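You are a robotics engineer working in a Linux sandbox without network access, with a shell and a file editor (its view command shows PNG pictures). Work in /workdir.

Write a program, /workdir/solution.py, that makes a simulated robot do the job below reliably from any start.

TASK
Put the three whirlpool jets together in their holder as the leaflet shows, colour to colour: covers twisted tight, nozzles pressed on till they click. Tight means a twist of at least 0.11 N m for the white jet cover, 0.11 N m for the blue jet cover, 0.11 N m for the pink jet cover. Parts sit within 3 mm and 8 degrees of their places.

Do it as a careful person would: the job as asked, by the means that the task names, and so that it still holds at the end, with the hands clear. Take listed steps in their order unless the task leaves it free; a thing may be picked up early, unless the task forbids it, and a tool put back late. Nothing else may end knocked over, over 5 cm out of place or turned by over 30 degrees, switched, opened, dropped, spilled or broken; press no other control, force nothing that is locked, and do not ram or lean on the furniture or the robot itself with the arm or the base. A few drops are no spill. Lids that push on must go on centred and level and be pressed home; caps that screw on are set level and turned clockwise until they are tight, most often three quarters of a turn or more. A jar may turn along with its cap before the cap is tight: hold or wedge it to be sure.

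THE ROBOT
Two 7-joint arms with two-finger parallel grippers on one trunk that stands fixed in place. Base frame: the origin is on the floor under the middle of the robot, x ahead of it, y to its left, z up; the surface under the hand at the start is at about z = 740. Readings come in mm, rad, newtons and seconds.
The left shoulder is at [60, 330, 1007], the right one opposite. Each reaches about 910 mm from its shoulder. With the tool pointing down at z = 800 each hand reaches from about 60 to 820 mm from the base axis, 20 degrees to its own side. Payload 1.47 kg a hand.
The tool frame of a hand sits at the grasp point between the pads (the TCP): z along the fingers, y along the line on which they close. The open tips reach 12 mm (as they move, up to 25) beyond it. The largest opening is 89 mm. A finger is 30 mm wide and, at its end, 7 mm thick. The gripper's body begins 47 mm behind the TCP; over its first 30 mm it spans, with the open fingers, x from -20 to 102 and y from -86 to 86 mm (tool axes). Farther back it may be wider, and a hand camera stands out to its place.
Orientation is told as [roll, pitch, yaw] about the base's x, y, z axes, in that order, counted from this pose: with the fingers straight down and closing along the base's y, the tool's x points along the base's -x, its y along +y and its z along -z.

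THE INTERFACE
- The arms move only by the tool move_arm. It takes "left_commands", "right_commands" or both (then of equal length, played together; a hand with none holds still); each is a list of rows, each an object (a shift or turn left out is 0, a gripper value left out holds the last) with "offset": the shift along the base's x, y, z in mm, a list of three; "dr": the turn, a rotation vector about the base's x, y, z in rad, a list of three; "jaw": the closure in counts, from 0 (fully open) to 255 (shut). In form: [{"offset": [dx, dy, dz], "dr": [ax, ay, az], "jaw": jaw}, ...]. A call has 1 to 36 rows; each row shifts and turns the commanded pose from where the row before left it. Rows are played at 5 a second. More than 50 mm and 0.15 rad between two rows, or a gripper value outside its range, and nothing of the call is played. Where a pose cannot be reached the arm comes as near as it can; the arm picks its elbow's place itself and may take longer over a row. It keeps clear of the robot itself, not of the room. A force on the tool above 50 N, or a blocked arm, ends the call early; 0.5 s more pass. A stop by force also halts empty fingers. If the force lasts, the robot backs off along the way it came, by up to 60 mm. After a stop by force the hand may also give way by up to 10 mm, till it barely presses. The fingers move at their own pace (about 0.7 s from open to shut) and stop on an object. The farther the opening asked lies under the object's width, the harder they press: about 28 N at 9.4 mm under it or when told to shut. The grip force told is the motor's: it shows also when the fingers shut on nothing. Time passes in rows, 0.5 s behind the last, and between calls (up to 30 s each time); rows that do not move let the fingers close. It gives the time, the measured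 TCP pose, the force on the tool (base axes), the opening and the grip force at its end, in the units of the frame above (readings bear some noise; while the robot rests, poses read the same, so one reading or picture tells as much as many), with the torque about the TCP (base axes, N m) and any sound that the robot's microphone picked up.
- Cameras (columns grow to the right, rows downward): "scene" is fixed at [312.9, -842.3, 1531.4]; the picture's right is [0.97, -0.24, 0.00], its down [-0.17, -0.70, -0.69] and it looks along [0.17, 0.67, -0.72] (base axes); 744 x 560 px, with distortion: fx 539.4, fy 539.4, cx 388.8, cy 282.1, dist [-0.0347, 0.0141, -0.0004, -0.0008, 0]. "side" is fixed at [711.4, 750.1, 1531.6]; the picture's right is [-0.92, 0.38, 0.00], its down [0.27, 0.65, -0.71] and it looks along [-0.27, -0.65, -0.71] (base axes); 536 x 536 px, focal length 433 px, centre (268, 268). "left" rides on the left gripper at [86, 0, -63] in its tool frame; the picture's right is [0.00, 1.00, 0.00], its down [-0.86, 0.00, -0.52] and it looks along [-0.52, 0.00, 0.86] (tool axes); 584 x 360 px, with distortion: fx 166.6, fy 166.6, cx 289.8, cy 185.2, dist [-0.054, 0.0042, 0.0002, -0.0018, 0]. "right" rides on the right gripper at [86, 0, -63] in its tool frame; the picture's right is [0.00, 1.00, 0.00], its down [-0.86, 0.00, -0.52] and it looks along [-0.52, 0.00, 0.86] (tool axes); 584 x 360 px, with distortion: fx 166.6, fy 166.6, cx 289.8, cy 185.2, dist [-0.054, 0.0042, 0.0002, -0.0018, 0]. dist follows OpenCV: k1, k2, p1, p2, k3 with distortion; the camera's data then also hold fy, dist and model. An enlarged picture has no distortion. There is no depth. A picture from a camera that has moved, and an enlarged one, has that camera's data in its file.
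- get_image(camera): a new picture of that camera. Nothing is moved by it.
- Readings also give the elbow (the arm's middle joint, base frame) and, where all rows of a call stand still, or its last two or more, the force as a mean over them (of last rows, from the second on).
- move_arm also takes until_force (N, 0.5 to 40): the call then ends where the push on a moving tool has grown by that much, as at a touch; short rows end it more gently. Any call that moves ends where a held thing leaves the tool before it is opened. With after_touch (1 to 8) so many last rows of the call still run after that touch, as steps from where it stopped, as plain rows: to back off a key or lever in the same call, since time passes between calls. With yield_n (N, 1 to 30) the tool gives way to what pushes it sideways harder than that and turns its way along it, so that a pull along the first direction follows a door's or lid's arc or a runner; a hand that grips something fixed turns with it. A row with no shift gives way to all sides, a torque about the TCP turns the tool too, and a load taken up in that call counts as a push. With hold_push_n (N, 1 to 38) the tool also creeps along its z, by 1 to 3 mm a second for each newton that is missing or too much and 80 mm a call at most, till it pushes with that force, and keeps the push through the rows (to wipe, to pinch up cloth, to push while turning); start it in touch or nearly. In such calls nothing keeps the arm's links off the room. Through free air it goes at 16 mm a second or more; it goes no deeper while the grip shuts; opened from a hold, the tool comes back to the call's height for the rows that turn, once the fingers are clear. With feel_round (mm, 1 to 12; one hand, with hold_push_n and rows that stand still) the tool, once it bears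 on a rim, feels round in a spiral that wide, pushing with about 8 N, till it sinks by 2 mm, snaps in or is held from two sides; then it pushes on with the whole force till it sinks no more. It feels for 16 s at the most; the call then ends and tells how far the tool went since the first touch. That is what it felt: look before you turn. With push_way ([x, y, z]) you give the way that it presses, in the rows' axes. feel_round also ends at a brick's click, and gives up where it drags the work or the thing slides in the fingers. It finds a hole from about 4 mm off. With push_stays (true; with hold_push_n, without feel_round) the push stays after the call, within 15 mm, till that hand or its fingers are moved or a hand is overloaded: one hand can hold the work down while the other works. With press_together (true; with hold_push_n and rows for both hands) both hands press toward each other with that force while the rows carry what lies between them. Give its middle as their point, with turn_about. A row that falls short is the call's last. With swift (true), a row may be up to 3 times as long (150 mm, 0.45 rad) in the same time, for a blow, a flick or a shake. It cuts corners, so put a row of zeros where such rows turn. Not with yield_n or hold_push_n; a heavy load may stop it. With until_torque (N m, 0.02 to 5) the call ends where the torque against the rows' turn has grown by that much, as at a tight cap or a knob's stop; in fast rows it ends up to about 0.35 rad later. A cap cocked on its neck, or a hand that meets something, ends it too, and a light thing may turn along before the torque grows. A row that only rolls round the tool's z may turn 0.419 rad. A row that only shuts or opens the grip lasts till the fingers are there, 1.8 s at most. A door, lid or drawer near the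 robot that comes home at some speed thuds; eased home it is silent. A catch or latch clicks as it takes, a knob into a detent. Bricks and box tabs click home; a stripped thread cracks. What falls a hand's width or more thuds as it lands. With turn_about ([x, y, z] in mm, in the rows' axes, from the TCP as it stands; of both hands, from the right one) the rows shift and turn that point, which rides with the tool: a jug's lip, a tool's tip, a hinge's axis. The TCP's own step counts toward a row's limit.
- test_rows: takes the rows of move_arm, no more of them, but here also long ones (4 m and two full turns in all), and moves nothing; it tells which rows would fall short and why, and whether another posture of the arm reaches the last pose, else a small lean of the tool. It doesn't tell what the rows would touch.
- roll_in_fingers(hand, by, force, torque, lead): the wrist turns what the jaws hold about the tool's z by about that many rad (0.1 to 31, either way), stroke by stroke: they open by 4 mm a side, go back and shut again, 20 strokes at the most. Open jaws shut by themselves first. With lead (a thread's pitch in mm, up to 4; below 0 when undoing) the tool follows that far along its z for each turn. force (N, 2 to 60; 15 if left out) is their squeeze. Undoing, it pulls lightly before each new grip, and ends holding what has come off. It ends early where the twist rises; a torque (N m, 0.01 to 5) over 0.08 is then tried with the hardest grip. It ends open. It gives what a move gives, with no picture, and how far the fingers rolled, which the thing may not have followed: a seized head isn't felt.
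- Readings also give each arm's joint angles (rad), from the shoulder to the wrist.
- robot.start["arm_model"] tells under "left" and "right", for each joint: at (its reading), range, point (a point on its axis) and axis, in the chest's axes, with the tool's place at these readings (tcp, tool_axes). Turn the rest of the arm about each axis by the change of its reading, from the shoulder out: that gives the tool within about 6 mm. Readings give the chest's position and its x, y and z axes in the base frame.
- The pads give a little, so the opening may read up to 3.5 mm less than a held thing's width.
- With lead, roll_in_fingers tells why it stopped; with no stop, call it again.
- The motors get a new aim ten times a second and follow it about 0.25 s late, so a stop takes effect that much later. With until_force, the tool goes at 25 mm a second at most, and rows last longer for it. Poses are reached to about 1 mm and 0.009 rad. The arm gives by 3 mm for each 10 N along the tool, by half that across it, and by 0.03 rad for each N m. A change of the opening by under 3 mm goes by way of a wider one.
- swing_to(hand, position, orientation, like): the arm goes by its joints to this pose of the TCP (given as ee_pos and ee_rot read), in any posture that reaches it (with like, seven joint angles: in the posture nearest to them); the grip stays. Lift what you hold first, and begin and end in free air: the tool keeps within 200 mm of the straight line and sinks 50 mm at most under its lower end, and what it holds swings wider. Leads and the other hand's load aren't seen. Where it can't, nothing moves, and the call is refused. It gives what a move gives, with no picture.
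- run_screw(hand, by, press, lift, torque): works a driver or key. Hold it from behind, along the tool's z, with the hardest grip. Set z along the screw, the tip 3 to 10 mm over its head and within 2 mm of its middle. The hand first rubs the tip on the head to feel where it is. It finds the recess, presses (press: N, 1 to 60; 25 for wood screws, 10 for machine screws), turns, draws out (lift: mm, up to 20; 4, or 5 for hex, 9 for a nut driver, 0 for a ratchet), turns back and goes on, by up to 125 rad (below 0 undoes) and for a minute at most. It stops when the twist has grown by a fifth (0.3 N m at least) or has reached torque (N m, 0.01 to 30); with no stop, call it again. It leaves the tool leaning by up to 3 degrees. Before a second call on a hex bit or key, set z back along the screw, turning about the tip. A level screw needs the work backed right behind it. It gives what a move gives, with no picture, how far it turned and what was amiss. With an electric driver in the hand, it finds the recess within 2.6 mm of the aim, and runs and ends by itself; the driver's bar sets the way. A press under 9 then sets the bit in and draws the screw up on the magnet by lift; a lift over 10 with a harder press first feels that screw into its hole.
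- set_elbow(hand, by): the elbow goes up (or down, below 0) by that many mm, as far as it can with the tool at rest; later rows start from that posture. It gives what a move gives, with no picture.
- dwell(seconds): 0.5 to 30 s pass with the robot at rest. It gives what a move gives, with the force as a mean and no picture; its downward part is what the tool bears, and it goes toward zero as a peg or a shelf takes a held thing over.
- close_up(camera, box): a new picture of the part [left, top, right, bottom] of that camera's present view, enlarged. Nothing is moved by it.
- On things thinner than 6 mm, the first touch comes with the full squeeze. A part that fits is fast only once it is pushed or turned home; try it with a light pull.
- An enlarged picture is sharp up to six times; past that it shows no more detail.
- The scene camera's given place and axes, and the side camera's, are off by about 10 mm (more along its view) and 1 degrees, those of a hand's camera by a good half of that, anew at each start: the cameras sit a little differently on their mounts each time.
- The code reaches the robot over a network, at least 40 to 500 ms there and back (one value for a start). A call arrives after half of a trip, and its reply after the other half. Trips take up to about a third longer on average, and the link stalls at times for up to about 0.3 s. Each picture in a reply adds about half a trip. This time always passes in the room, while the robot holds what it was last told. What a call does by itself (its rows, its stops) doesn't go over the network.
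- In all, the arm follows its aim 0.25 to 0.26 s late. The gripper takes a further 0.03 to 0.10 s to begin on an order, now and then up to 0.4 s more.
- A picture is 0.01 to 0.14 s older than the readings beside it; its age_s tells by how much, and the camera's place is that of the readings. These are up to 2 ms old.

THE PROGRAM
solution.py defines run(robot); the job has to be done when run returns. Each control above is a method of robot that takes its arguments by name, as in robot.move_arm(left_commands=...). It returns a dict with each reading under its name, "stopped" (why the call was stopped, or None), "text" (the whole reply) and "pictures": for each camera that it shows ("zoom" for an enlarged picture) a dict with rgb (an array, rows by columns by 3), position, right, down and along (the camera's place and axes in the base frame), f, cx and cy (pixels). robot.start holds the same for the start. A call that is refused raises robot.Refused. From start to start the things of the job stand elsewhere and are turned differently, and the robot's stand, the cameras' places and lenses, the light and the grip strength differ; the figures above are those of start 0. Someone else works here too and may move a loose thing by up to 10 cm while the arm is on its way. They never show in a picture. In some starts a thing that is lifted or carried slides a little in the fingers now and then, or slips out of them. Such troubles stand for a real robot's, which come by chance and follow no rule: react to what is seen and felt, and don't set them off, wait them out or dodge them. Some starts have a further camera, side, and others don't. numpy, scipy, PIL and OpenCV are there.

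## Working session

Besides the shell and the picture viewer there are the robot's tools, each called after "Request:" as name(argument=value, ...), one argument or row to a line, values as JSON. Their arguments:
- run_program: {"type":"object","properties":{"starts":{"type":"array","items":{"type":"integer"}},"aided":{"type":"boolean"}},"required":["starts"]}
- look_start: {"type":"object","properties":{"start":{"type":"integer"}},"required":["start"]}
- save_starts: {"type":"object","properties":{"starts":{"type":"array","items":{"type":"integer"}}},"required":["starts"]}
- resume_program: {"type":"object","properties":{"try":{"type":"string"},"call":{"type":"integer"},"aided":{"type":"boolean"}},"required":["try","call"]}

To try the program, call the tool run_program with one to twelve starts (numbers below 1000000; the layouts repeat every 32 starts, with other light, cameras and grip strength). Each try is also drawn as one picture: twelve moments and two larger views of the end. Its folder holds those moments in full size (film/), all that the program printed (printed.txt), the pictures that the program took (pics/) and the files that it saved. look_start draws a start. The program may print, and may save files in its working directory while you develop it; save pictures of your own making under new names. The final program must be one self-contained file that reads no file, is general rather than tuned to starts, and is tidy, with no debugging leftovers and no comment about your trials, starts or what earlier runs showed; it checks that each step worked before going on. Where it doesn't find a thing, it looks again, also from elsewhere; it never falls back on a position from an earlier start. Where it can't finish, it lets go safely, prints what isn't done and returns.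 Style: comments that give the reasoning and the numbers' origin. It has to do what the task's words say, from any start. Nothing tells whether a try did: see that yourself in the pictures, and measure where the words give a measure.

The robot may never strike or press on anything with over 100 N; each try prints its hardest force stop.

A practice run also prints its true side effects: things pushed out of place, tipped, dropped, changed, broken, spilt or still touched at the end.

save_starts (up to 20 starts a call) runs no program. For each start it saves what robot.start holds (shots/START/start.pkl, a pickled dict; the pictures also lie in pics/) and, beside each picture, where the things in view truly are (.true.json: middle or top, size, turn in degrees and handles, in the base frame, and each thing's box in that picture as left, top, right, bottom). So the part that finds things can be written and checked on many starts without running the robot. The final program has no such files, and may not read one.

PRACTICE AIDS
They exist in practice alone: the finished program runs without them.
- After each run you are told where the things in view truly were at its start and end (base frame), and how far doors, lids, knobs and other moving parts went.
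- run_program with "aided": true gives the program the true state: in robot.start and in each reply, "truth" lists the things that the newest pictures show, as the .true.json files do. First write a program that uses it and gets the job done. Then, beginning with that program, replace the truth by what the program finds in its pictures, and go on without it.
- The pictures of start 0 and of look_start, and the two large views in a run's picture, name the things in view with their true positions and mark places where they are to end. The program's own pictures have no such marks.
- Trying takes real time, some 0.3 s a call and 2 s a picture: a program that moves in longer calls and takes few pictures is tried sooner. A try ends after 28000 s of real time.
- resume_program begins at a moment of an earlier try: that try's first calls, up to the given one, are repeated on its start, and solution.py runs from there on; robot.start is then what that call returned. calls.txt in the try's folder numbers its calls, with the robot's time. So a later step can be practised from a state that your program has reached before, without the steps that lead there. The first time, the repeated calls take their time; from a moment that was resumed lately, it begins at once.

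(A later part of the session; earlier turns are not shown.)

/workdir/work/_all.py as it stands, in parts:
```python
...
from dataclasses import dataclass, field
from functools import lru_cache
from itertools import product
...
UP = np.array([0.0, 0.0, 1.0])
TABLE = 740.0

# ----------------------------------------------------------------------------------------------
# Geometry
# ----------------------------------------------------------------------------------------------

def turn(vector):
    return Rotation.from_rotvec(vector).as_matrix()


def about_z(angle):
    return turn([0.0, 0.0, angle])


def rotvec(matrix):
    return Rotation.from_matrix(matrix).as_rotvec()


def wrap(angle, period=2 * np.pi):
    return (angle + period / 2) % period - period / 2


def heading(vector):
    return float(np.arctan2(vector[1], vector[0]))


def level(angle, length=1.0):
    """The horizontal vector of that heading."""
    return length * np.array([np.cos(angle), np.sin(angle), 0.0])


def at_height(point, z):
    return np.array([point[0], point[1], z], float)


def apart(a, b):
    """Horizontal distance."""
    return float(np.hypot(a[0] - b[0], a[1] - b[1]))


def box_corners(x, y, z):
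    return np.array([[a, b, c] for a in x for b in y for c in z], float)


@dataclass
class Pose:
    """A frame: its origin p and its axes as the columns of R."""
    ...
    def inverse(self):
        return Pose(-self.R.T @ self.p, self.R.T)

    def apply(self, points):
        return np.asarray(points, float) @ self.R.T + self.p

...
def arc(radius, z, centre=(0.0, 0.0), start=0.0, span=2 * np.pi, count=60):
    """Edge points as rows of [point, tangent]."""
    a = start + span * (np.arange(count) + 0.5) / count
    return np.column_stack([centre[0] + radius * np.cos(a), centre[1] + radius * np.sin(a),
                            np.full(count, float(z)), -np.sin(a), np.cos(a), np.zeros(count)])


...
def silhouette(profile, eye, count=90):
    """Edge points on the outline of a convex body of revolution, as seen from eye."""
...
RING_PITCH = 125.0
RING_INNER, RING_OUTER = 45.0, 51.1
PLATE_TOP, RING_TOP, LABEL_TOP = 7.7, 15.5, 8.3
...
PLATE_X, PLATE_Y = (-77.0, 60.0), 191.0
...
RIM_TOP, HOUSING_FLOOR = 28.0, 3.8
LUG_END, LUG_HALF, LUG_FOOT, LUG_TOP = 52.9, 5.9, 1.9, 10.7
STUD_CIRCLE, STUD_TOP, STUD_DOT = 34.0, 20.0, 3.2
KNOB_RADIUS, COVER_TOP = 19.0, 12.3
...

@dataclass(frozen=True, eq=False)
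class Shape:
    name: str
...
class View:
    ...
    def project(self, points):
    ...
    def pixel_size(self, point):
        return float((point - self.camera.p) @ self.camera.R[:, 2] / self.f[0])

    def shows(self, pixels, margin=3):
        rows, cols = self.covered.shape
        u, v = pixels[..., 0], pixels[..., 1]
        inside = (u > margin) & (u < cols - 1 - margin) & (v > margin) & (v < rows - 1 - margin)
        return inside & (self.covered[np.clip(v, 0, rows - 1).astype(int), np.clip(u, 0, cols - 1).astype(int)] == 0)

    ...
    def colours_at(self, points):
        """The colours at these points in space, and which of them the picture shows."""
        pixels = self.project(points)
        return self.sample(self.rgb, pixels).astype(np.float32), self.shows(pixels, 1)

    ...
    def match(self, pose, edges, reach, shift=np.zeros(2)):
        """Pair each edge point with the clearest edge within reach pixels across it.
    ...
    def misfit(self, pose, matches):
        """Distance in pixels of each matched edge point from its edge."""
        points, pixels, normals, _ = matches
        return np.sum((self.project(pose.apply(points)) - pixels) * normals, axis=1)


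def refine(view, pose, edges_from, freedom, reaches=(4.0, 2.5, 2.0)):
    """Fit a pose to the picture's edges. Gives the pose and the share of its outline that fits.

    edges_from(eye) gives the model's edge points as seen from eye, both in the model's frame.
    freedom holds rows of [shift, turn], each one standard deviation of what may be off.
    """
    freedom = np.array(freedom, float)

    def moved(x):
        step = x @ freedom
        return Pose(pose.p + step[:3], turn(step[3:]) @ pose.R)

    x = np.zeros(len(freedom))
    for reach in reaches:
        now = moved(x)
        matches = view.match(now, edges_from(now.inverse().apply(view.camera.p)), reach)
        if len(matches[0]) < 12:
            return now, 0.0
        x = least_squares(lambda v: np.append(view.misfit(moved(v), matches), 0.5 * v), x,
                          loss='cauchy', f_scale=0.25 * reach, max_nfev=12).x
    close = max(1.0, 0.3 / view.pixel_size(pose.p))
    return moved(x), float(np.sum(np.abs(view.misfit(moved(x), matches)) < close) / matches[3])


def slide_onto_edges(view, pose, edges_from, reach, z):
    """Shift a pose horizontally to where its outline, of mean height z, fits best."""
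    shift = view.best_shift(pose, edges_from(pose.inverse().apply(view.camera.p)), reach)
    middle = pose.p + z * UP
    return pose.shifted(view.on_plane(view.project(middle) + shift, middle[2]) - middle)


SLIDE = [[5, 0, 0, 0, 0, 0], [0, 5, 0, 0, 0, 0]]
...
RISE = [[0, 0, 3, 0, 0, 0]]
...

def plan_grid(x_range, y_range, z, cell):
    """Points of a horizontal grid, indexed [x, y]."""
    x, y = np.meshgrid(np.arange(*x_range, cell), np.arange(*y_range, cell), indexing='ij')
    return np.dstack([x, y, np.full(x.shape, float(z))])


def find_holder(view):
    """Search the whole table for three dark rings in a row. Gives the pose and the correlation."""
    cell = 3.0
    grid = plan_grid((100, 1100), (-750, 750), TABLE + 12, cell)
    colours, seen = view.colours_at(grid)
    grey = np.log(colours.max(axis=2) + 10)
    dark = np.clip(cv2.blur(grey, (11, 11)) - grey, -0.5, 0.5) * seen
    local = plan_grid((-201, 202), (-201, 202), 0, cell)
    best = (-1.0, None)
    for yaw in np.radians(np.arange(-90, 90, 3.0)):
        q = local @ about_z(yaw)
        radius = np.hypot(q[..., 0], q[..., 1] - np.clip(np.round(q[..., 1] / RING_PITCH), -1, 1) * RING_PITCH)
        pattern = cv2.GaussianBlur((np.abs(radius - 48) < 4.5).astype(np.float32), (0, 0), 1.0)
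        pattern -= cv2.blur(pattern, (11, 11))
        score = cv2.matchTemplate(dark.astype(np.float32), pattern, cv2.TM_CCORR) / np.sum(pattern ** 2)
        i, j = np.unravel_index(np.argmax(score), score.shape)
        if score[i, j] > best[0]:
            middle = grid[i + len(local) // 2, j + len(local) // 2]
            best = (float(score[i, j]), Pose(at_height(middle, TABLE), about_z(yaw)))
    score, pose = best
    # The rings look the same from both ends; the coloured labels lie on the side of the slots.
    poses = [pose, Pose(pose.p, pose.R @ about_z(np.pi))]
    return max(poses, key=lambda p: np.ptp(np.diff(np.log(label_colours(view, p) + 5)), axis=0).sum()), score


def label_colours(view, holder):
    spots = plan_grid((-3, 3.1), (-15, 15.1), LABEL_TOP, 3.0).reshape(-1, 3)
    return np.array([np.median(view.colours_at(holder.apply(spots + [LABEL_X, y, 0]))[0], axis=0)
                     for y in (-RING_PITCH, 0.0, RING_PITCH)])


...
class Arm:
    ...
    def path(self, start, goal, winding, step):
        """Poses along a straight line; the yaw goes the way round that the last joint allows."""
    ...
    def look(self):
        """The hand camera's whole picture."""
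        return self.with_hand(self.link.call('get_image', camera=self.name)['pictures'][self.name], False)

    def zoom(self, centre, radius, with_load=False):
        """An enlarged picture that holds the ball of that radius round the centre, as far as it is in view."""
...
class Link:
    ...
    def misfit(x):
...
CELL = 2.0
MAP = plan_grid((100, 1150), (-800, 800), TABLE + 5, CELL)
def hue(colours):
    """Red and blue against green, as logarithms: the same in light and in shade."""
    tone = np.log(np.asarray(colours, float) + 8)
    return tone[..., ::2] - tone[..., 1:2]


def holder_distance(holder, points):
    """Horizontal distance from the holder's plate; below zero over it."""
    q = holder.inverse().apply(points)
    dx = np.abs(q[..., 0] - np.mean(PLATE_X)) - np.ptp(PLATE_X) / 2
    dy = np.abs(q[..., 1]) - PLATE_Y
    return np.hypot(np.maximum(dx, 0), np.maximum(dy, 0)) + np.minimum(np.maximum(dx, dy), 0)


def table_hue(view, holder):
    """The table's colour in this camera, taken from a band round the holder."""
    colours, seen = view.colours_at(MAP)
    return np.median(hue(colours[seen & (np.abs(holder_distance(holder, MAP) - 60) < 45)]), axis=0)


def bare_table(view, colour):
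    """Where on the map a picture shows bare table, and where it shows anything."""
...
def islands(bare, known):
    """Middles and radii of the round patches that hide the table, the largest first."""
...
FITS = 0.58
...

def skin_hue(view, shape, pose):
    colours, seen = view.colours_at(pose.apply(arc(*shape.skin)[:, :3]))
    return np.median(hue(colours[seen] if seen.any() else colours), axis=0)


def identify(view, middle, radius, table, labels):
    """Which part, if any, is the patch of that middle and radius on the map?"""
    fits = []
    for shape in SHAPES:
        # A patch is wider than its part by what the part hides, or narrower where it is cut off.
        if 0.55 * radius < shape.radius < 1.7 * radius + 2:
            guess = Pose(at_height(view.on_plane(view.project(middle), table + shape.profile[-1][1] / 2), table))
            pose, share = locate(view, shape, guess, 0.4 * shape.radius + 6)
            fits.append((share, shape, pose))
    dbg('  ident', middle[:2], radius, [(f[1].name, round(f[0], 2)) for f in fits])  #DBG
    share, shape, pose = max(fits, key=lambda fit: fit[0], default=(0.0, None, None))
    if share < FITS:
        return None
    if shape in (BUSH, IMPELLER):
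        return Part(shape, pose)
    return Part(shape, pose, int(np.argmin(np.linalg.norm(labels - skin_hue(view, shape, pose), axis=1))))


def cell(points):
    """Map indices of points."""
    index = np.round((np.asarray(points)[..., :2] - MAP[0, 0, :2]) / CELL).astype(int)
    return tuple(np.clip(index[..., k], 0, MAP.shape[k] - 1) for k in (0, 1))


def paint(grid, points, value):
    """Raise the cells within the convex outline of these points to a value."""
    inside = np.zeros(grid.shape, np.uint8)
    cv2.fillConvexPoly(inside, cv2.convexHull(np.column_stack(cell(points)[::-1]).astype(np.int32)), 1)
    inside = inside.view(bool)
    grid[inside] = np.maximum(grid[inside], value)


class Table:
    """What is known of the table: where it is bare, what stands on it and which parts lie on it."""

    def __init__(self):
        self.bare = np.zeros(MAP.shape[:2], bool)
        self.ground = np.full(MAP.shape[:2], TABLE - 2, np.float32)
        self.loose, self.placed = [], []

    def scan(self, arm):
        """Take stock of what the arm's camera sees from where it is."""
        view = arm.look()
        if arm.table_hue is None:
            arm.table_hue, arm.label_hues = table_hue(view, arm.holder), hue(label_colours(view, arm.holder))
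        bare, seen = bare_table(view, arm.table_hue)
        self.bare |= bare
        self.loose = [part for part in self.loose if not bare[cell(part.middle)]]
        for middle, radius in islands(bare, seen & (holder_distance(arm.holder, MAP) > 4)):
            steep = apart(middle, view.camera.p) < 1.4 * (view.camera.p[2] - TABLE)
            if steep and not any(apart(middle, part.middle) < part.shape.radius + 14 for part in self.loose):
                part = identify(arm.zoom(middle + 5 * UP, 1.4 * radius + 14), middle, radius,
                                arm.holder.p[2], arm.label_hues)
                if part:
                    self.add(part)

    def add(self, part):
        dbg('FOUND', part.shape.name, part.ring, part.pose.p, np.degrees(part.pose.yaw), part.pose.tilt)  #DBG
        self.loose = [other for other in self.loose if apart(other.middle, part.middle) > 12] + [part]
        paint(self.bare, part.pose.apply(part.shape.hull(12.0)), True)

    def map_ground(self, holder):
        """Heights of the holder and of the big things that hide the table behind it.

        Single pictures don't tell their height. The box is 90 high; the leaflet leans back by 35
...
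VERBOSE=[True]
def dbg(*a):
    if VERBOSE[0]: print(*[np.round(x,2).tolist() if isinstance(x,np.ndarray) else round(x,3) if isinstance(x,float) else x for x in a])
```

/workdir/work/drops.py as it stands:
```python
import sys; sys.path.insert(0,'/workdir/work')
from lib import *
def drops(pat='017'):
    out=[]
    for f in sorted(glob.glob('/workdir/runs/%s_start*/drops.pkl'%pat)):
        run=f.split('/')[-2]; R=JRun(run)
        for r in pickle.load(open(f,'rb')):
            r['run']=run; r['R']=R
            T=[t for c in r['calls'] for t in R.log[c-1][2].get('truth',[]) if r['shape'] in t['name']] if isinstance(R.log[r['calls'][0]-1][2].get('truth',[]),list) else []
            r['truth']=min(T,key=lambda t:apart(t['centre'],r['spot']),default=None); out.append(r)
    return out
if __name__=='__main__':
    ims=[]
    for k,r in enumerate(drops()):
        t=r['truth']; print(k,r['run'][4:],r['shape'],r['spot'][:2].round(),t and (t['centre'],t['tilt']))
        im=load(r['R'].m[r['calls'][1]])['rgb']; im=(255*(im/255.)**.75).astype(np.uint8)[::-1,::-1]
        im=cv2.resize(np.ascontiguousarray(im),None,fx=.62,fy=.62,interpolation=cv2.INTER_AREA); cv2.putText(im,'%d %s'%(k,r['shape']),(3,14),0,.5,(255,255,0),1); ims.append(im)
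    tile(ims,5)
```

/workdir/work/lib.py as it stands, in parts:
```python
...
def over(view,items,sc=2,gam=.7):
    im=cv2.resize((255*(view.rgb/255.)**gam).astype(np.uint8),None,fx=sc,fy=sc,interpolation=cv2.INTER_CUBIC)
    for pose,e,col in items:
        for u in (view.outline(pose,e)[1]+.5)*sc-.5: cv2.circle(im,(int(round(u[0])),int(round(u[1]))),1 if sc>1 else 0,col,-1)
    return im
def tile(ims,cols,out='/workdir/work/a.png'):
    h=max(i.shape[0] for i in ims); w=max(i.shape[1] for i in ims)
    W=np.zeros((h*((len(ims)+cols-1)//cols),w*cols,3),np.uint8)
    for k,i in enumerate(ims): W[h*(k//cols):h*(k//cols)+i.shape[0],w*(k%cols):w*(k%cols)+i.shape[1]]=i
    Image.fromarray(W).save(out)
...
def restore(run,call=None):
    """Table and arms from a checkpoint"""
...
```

View /workdir/work/a.png

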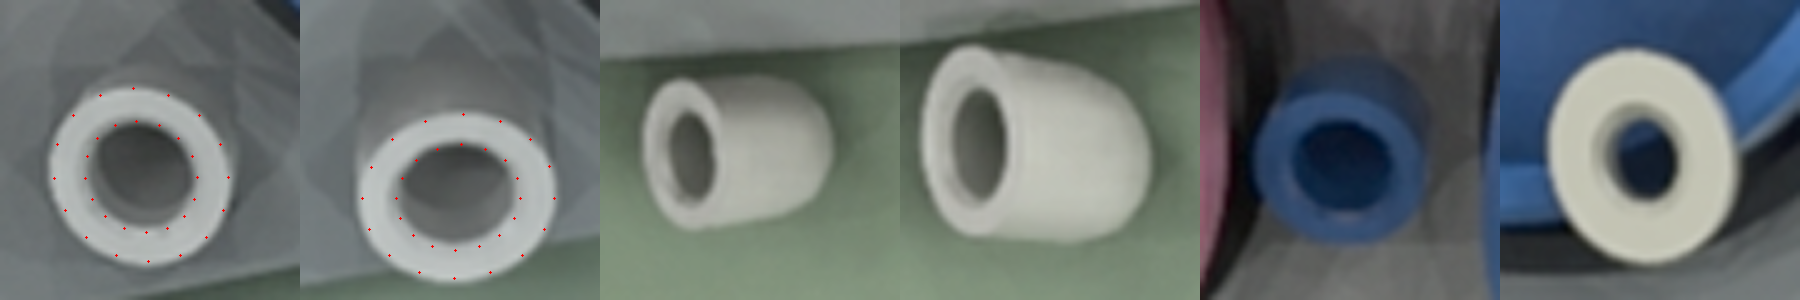

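```bash
cd /workdir; python3 - <<'E'
def sub(f,a,b,n=1):
    s=open(f).read(); assert s.count(a)==n,(f,a,s.count(a)); open(f,'w').write(s.replace(a,b))
b='src/b_shapes.py'
s=open(b).read()
s=s[:s.index('@dataclass(frozen=True, eq=False)\nclass Shape')]+'''def lathe(corners, spacing):
    """Points on the surface that a line through these (radius, z) corners sweeps round the z axis."""
    rings = [np.linspace(a, b, int(np.hypot(a[0] - b[0], a[1] - b[1]) / spacing) + 2)
             for a, b in zip(corners, corners[1:])]
    return np.vstack([arc(r, z, count=int(2 * np.pi * r / spacing) + 1)[:, :3] for r, z in np.vstack(rings)])


@dataclass(frozen=True, eq=False)
class Shape:
    """A kind of part. Its outlines are given as (radius, z)."""
    name: str
    radius: float
    height: float
    profile: tuple          # the convex main body
    upper: tuple            # its upper side, from the axis to the rim
    circles: tuple          # the sharp circles that show from above
    skin: tuple             # a circle on which its colour shows
    grip: float             # its width where it is held
    tips: float             # height of the fingertips over its underside when it is held
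    topples: float          # how far it can be tilted after a fall on the holder, which is 60 high at most
    below: tuple = ()       # the sharp circles that show from below
    marks: object = None    # gives the edges that tell its yaw; None for a round part
    period: float = 0.0     # the turn after which it looks the same

    def round_edges(self, eye):
        slant = 0.25 * np.hypot(*eye[:2])
        circles = [c for c in self.circles if eye[2] > c[1] + slant] + [c for c in self.below if eye[2] < -slant]
        return np.vstack([silhouette(self.profile, eye)] + [arc(r, z) for r, z in circles])

    def edges(self, eye):
        return np.vstack([self.round_edges(eye), self.marks(eye)]) if self.marks else self.round_edges(eye)

    def hull(self, margin=0.0):
        """A few points round the main body."""
        return np.vstack([arc(self.radius + margin, z, count=24)[:, :3]
                          for z in (-margin, self.profile[-1][1] + margin)])

    @cached_property
    def surface(self):
        """Points all over it, close enough to leave no cell of the map out."""
        points = [lathe(self.upper + ((self.radius, 0.0), (self.upper[0][0], 0.0)), 1.3)]
        if self is HOUSING:
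            points.append(plan_grid((self.radius, LUG_END), (-LUG_HALF, LUG_HALF), LUG_TOP, 1.3).reshape(-1, 3))
        if self is COVER:
            stud = lathe(((0.0, STUD_TOP), (STUD_RADIUS, STUD_TOP)), 1.3)
            points += [stud + [x, 0.0, 0.0] for x in (STUD_CIRCLE, -STUD_CIRCLE)]
        return np.vstack(points)

    @cached_property
    def bearing_points(self):
        """Points that it can rest on. They lie 2 inside its rim, as a cell of the map is that wide."""
        corners = ((6.0, 0.0), (self.radius - 2.0, 0.0)) + tuple((r - 2.0, z) for r, z in self.profile[1:])
        return lathe(corners, 2.0 + self.radius / 10)


# The housing is as wide as the open hand, so it is held by its steel pin. The impeller is held by
# the hub above its vanes, the cover by its knob.
HOUSING = Shape('housing', 44.0, 32.0, profile=((44.0, 1.3), (44.0, 26.7), (43.0, RIM_TOP)),
                upper=((0.0, 32.0), (2.5, 32.0), (2.5, HOUSING_FLOOR), (40.0, HOUSING_FLOOR), (40.0, RIM_TOP),
                       (44.0, RIM_TOP)),
                circles=((40.0, RIM_TOP),), skin=(42.0, RIM_TOP), grip=5.5, tips=14.0, topples=0.6,
                marks=lug_edges, period=2 * np.pi)
BUSH = Shape('bush', 8.0, 8.0, profile=((8.0, 0.0), (8.0, 8.0)), upper=((4.0, 8.0), (8.0, 8.0)),
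             circles=((8.0, 8.0), (4.25, 8.0)), below=((8.0, 0.0), (4.25, 0.0)), skin=(6.2, 8.0),
             grip=16.0, tips=1.3, topples=np.pi / 2)
# Below z = 6 the impeller's rim is a mirror, which shows no edge against the table.
IMPELLER = Shape('impeller', 26.0, 25.0, profile=((26.2, 6.0), (26.0, 8.0)),
                 upper=((3.0, 25.0), (8.0, 25.0), (8.0, 14.0), (26.0, 14.0)),
                 circles=((7.9, 25.0), (3.25, 25.0)), skin=(18.0, 8.0), grip=15.5, tips=15.5, topples=1.2)
COVER = Shape('cover', 48.0, 32.3, profile=((48.0, 0.6), (48.0, 11.0), (47.1, COVER_TOP)),
              upper=((0.0, 32.3), (KNOB_RADIUS, 32.3), (KNOB_RADIUS, COVER_TOP), (48.0, COVER_TOP)),
              circles=(), skin=(43.0, COVER_TOP), grip=37.0, tips=17.0, topples=0.7,
              marks=stud_edges, period=np.pi)
NOZZLE = Shape('nozzle', 9.5, 17.5, profile=((9.5, 0.0), (9.5, 11.0), (8.3, 14.8), (6.15, 17.0), (4.0, 17.5)),
               upper=((0.0, 17.5), (4.0, 17.5), (8.3, 14.8), (9.5, 11.0)),
               circles=((3.95, 17.5),), below=((9.4, 0.0), (5.6, 0.0)), skin=(6.5, 16.7),
               grip=19.0, tips=3.0, topples=np.pi)
# In the leaflet's order.
SHAPES = (HOUSING, BUSH, IMPELLER, COVER, NOZZLE)


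@dataclass(eq=False)
class Part:
    shape: Shape
    pose: Pose
    ring: int = None        # the ring whose label has its colour; None where any ring will do
    sure: bool = True       # False while it has only been seen in part or poorly
    fallen: bool = False    # it was found off its ordinary stance, upright on the table

    @property
    def middle(self):
        return self.pose.apply([0.0, 0.0, self.shape.height / 2])


'''
s=s.replace('STUD_CIRCLE, STUD_TOP, STUD_DOT = 34.0, 20.0, 3.2','STUD_CIRCLE, STUD_RADIUS, STUD_TOP, STUD_DOT = 34.0, 5.5, 20.0, 3.2')
open(b,'w').write(s)
a='src/a_head.py'
sub(a,'from functools import lru_cache','from functools import cached_property, lru_cache')
c='src/c_view.py'
s=open(c).read()
i,j=s.index('def plan_grid'),s.index('def find_holder'); pg=s[i:j]; s=s[:i]+s[j:]
i,j=s.index('def refine'),s.index('def slide_onto_edges')
s=s[:i]+'''def refine(views, pose, edges_from, freedom, reaches=(4.0, 2.5, 2.0)):
    """Fit a pose to the edges in one or more pictures. Gives the pose and the share of its outline that fits.

    edges_from(eye) gives the model's edge points as seen from eye, both in the model's frame.
    freedom holds rows of [shift, turn], each one standard deviation of what may be off.
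    """
    freedom = np.array(freedom, float)

    def moved(x):
        step = x @ freedom
        return Pose(pose.p + step[:3], turn(step[3:]) @ pose.R)

    def misfits(x):
        trial = moved(x)
        return [view.misfit(trial, pairs) for view, pairs in zip(views, matches)]

    x = np.zeros(len(freedom))
    for reach in reaches:
        now = moved(x)
        matches = [view.match(now, edges_from(now.inverse().apply(view.camera.p)), reach) for view in views]
        if sum(len(pairs[0]) for pairs in matches) < 12:
            return now, 0.0
        x = least_squares(lambda v: np.concatenate(misfits(v) + [0.5 * v]), x,
                          loss='cauchy', f_scale=0.25 * reach, max_nfev=12).x
    close = sum(np.sum(np.abs(errors) < max(1.0, 0.3 / view.pixel_size(pose.p)))
                for view, errors in zip(views, misfits(x)))
    return moved(x), float(close / sum(pairs[3] for pairs in matches))


'''+s[j:]
open(c,'w').write(s)
sub(a,'@dataclass\nclass Pose:',pg+'@dataclass\nclass Pose:')
import re,glob
for f in glob.glob('src/[d-i]_*.py'):
    s=open(f).read(); open(f,'w').write(s.replace('refine(view,','refine([view],'))
g='src/g_parts.py'
s=open(g).read()
s=s[:s.index('def paint')]+'''def paint(grid, points, value):
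    """Raise the cells within the convex outline of these points to a value."""
    inside = np.zeros(grid.shape, np.uint8)
    cv2.fillConvexPoly(inside, cv2.convexHull(np.column_stack(cell(points)[::-1]).astype(np.int32)), 1)
    inside = inside.view(bool)
    grid[inside] = np.maximum(grid[inside], value)


def heap(heights, points):
    """Raise each cell to the highest point over it."""
    np.maximum.at(heights, cell(points), points[:, 2].astype(heights.dtype))


class Table:
    """What is known of the table: where it is bare, what stands on it and which parts lie on it."""

    def __init__(self):
        self.bare = np.zeros(MAP.shape[:2], bool)
        self.ground = np.full(MAP.shape[:2], TABLE, np.float32)
        self.loose, self.placed = [], []
        # Middles and radii of the patches that are no upright part.
        self.strange = []

    def scan(self, arm):
        """Take stock of what the arm's camera sees from where it is."""
        view = arm.look()
        if arm.table_hue is None:
            arm.table_hue, arm.label_hues = table_hue(view, arm.holder), hue(label_colours(view, arm.holder))
        bare, seen = bare_table(view, arm.table_hue)
        self.bare |= bare
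        self.loose = [part for part in self.loose if part.fallen or not bare[cell(part.middle)]]
        self.strange = [patch for patch in self.strange if not bare[cell(patch[0])]]
        for middle, radius in islands(bare, seen & (holder_distance(arm.holder, MAP) > 4)):
            steep = apart(middle, view.camera.p) < 1.4 * (view.camera.p[2] - TABLE)
            if steep and not any(part.sure and apart(middle, part.middle) < part.shape.radius + 14
                                 for part in self.loose):
                part = identify(arm.zoom(middle + 5 * UP, 1.4 * radius + 14), middle, radius,
                                arm.holder.p[2], arm.label_hues)
                if part:
                    self.add(part)
                if not (part and part.sure):
                    self.strange = [patch for patch in self.strange if apart(patch[0], middle) > 15]
                    self.strange.append((middle, radius))

    def add(self, part):
        dbg('FOUND', part.shape.name, part.ring, part.pose.p, np.degrees(part.pose.yaw), part.pose.tilt, part.sure)  #DBG
        self.loose = [other for other in self.loose if np.linalg.norm(other.middle - part.middle) > 12] + [part]
        self.strange = [patch for patch in self.strange if apart(patch[0], part.middle) > part.shape.radius + 14]
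        paint(self.bare, part.pose.apply(part.shape.hull(12.0)), True)

    def map_ground(self, holder):
        """Heights of the holder and of the big things that hide the table behind it.

        Single pictures don't tell their height. The box is 90 high; the leaflet leans back by 35
        degrees, so it rises by 1.43 for each mm behind its foot. Each thing is taken as high as both.
        """
        things = ndimage.binary_opening(~self.bare & (holder_distance(holder, MAP) > 20), np.ones((11, 11)))
        numbers, _ = ndimage.label(things)
        things &= np.bincount(numbers.ravel())[numbers] * CELL ** 2 > 3500
        rows = np.arange(len(things))[:, None]
        behind = CELL * (rows - np.maximum.accumulate(np.where(things, 0, rows), axis=0))
        # What has no table in front of it is the floor beside the table.
        things &= np.maximum.accumulate(self.bare, axis=0)
        self.ground = np.where(things, TABLE + np.clip(1.43 * behind, 90, 300), TABLE).astype(np.float32)
        paint(self.ground, holder.apply(box_corners(PLATE_X, (-PLATE_Y, PLATE_Y), (0,))), TABLE + PLATE_TOP)
        ring = lathe(((RING_INNER + 0.5, RING_TOP), (RING_OUTER - 0.5, RING_TOP)), 1.3)
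        for y in (-RING_PITCH, 0.0, RING_PITCH):
            heap(self.ground, holder.apply(ring + [0.0, y, 0.0]))

    def heights(self, margin, without=None):
        """The top of whatever stands within margin of each cell.

        The table counts as 2 lower than it is: a touch finds it in time. Things count as higher, by
        a third of the margin.
        """
        heights = self.ground.copy()
        for part in self.loose + self.placed:
            if part is not without:
                heap(heights, part.pose.apply(part.shape.surface))
        size = 2 * int(round(margin / CELL)) + 1
        heights = cv2.dilate(heights, cv2.getStructuringElement(cv2.MORPH_ELLIPSE, (size, size)))
        return np.where(heights > TABLE + 2, heights + margin / 3, TABLE - 2)


'''
s=s.replace('''    if share < FITS:
        return None
    if shape in (BUSH, IMPELLER):
        return Part(shape, pose)
    return Part(shape, pose, int(np.argmin(np.linalg.norm(labels - skin_hue(view, shape, pose), axis=1))))
''','''    if share < FITS:
        return None
    sure = share > FITS + 0.1 and view.shows(view.project(pose.apply(shape.hull()))).mean() > 0.85
    return Part(shape, pose, ring_of(view, shape, pose, labels), bool(sure))
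''')
i,j=s.index('def skin_hue'),s.index('def identify')
s=s[:i]+'''def ring_of(view, shape, pose, labels):
    """The ring whose label is nearest to the part's colour; None for the parts that all jets share."""
    if shape in (BUSH, IMPELLER):
        return None
    colours, seen = view.colours_at(pose.apply(arc(*shape.skin)[:, :3]))
    skin = np.median(hue(colours[seen] if seen.any() else colours), axis=0)
    return int(np.argmin(np.linalg.norm(labels - skin, axis=1)))


'''+s[j:]
open(g,'w').write(s)
open('src/gg_fallen.py','w').write('')
import os; os.remove('src/gg_fallen.py')
open('src/g_parts_fallen.py','w').write('''# ----------------------------------------------------------------------------------------------
# Finding a part that has fallen. It may lie in any way, also on the holder or on other parts,
# where its colour doesn't set it off. So all poses in which it could rest are tried against the
# edges in pictures from several sides.
# ----------------------------------------------------------------------------------------------

WAYS = 8


def attitudes(shape):
    """The ways in which a part can lie, so close together that its rim differs by 6 from one to the next."""
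    step = min(6.0 / shape.radius, 0.45)
    for tilt in np.linspace(0.0, shape.topples, int(np.ceil(shape.topples / step)) + 1):
        for way in np.linspace(0.0, 2 * np.pi, max(1, round(2 * np.pi * np.sin(tilt) / step)), endpoint=False):
            yield turn(level(way, tilt))


def resting(heights, shape, attitude, spots):
    """The origins of a part that is lowered in this attitude over each spot till it bears."""
    origins = spots * [1, 1, 0] - attitude[:, 2] * [1, 1, 0] * shape.height / 2
    points = shape.bearing_points @ attitude.T
    origins[:, 2] = np.max(heights[cell(origins[:, None] + points)] - points[:, 2], axis=1)
    return origins


def edge_maps(view, slack):
    """For each of eight directions, the support of the best edge within slack pixels of each pixel."""
    size = 2 * int(round(slack)) + 1
    maps = []
    for way in np.arange(WAYS) * np.pi / WAYS:
        strength = np.linalg.norm(view.slope_u * np.cos(way) + view.slope_v * np.sin(way), axis=2)
        across = np.linalg.norm(view.slope_v * np.cos(way) - view.slope_u * np.sin(way), axis=2)
        strength = np.maximum(strength - across, 0) * (view.covered == 0)
        maps.append(cv2.dilate(strength / (strength + 6 * view.grain), np.ones((size, size))))
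    return np.array(maps, np.float32)


def outline_support(view, maps, shape, attitude, origins):
    """How well the part's outline lies on edges, for each of these origins, which lie close together."""
    pose = Pose(np.median(origins, axis=0), attitude)
    edges = shape.round_edges(pose.inverse().apply(view.camera.p))[::3]
    along = view.project(pose.apply(edges[:, :3] + 0.05 * edges[:, 3:])) - view.project(pose.apply(edges[:, :3]))
    ways = np.round(np.arctan2(along[:, 0], -along[:, 1]) / np.pi * WAYS).astype(int) % WAYS
    pixels = np.round(view.project(origins[:, None] + edges[:, :3] @ attitude.T))
    columns, rows = (np.clip(pixels[..., k], 0, maps.shape[2 - k] - 1).astype(int) for k in (0, 1))
    return np.mean(maps[ways, rows, columns] * view.shows(pixels), axis=1)


def find_fallen(views, shape, centre, reach, heights):
    """The pose of a part within reach of the centre, and the share of its outline that fits."""
    heights = np.maximum(heights, TABLE)
    step = CELL if shape.radius < 20 else 1.5 * CELL
    maps = [edge_maps(view, 0.6 * step / view.pixel_size(centre)) for view in views]
    guesses = []
    # The outline depends on where the part is seen from, so the area is searched in squares of 50.
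    borders = np.linspace(-reach, reach, int(np.ceil(reach / 25.0)) + 1)
    for x, y, attitude in product(zip(borders, borders[1:]), zip(borders, borders[1:]), attitudes(shape)):
        origins = resting(heights, shape, attitude, centre + plan_grid(x, y, 0.0, step).reshape(-1, 3))
        support = sum(outline_support(view, layers, shape, attitude, origins) for view, layers in zip(views, maps))
        guesses.append((support.max(), Pose(origins[np.argmax(support)], attitude)))
    best, tried = (None, 0.0), []
    for support, guess in sorted(guesses, key=lambda guess: -guess[0]):
        middle = Part(shape, guess).middle
        if sum(apart(middle, other) < shape.radius for other in tried) < 4 and len(tried) < 24:
            tried.append(middle)
            tipping = [[0, 0, 0, *(0.2 * guess.R[:, k])] for k in (0, 1)]
            pose, share = refine(views, guess, shape.round_edges, SLIDE + RISE + tipping, (8.0, 5.0, 3.0, 2.0, 2.0))
            # What sinks into the things that are known, or floats over them, is one of those or an illusion.
            lift = pose.p[2] - resting(heights, shape, pose.R, Part(shape, pose).middle[None])[0, 2]
            dbg('  fallen', support / len(views), Part(shape, pose).middle, pose.tilt, share, lift)  #DBG
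            if -3.5 < lift < 8.0 and share > best[1]:
                best = pose, share
    return best


''')
E
ls src; cat > work/t18.py <<'E'
import sys; sys.path.insert(0,'/workdir/work')
from drops import *
import _all
sel=[int(x) for x in sys.argv[1:]]; _all.VERBOSE[0]=bool(sel)
def one(k):
    r=D[k]; R=r['R']; shape=[s for s in SHAPES if s.name==r['shape']][0]
    T,link=restore(r['run']); mk=lambda n,p,Rm,ring:Part([s for s in SHAPES if s.name==n][0],Pose(p,Rm),ring)
    T.loose=[mk(*x) for x in r['loose']]; T.placed=[mk(*x) for x in r['placed']]
    V=[R.view(c) for c in r['calls']]; t0=time.time()
    pose,share=find_fallen(V,shape,r['centre'],75.,T.heights(0.))
    t=r['truth']; m=Part(shape,pose).middle if pose else None
    txt='%d %s %.2f %.0fs %s tilt %.0f truth %s %s'%(k,shape.name,share,time.time()-t0,m.round(1) if pose else None,np.degrees(pose.tilt) if pose else 0,t['centre'],t['tilt'])
    v=V[1]; pose=pose or Pose(r['centre']); u=v.project(Part(shape,pose).middle); w=int(3.2*shape.radius/v.pixel_size(pose.p))
    im=cv2.resize(cv2.getRectSubPix(over(v,[(pose,shape.round_edges(pose.inverse().apply(v.camera.p))[::2],(255,0,0))],3),(3*w,3*w),tuple(map(float,3*u))),(200,200),interpolation=cv2.INTER_AREA)
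    cv2.putText(im,'%d %.2f'%(k,share),(3,14),0,.5,(255,255,0),1)
    return txt,im
D=drops()
from multiprocessing import Pool
with Pool(4) as p: out=p.map(one,sel or range(len(D)))
print('\n'.join(o[0] for o in out)); tile([o[1] for o in out],8)
E
nproc; OMP_NUM_THREADS=1 python3 work/t18.py
```

```text
a_head.py
b_shapes.py
c_view.py
d_arm.py
e_calib.py
f_table.py
g_parts.py
g_parts_fallen.py
h_plan.py
i_job.py
2
0 bush 0.78 29s [505.6 -46.9 751.2] tilt 1 truth [507.0, -47.0, 752.0] 0
1 bush 0.73 30s [590.5  11.1 780.9] tilt 1 truth [590.0, 11.0, 780.0] 0
2 impeller 0.78 42s [594.5 176.8 773.6] tilt 37 truth [594.0, 177.0, 773.0] 37
3 impeller 0.77 43s [ 490.9 -111.6  774.8] tilt 45 truth [491.0, -112.0, 775.0] 45
4 impeller 0.78 41s [444.5 137.9 752.9] tilt 1 truth [444.0, 138.0, 752.0] 0
5 nozzle 0.88 47s [593. -57. 757.] tilt 175 truth [592.0, -57.0, 757.0] 180
6 nozzle 0.87 44s [511.9  56.  756.1] tilt 0 truth [513.0, 56.0, 757.0] 0
7 nozzle 0.90 47s [592.9 -56.2 755.2] tilt 177 truth [593.0, -56.0, 757.0] 180
8 nozzle 0.85 46s [575.3 -91.5 789. ] tilt 2 truth [576.0, -92.0, 789.0] 0
9 nozzle 0.80 44s [476.8 136.9 757.2] tilt 1 truth [477.0, 136.0, 757.0] 0
10 nozzle 0.88 44s [574.2 -92.4 788.1] tilt 1 truth [575.0, -92.0, 789.0] 0
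11 nozzle 0.87 43s [484.5  20.1 757.1] tilt 0 truth [430.0, -57.0, 749.0] 0
12 nozzle 0.83 45s [574.6 -92.5 787.8] tilt 1 truth [555.0, -16.0, 757.0] 180
13 nozzle 0.90 43s [ 624.  -127.5  749.1] tilt 142 truth [624.0, -127.0, 750.0] 139
14 nozzle 0.76 45s [ 624.2 -127.9  748.1] tilt 142 truth [624.0, -127.0, 750.0] 139
15 nozzle 0.79 44s [ 499.7 -227.   755.6] tilt 2 truth [414.0, -91.0, 749.0] 0
16 cover 0.86 43s [443.2  11.5 759.6] tilt 8 truth [444.0, 12.0, 761.0] 6
17 cover 0.52 33s [611.6 -39.3 781. ] tilt 35 truth [608.0, -39.0, 776.0] 27
18 cover 0.41 41s [545.2  85.5 807.9] tilt 26 truth [558.0, 134.0, 776.0] 27
19 housing 0.97 23s [496.5 303.7 762.5] tilt 9 truth [492.0, 305.0, 762.0] 9
20 housing 0.86 35s [590.7 135.1 771.7] tilt 11 truth [586.0, 138.0, 772.0] 11
21 bush 0.72 18s [483.7 210.3 752.6] tilt 1 truth [483.0, 211.0, 752.0] 180
22 bush 0.84 26s [516.5 -23.8 752.8] tilt 1 truth [516.0, -23.0, 752.0] 0
```

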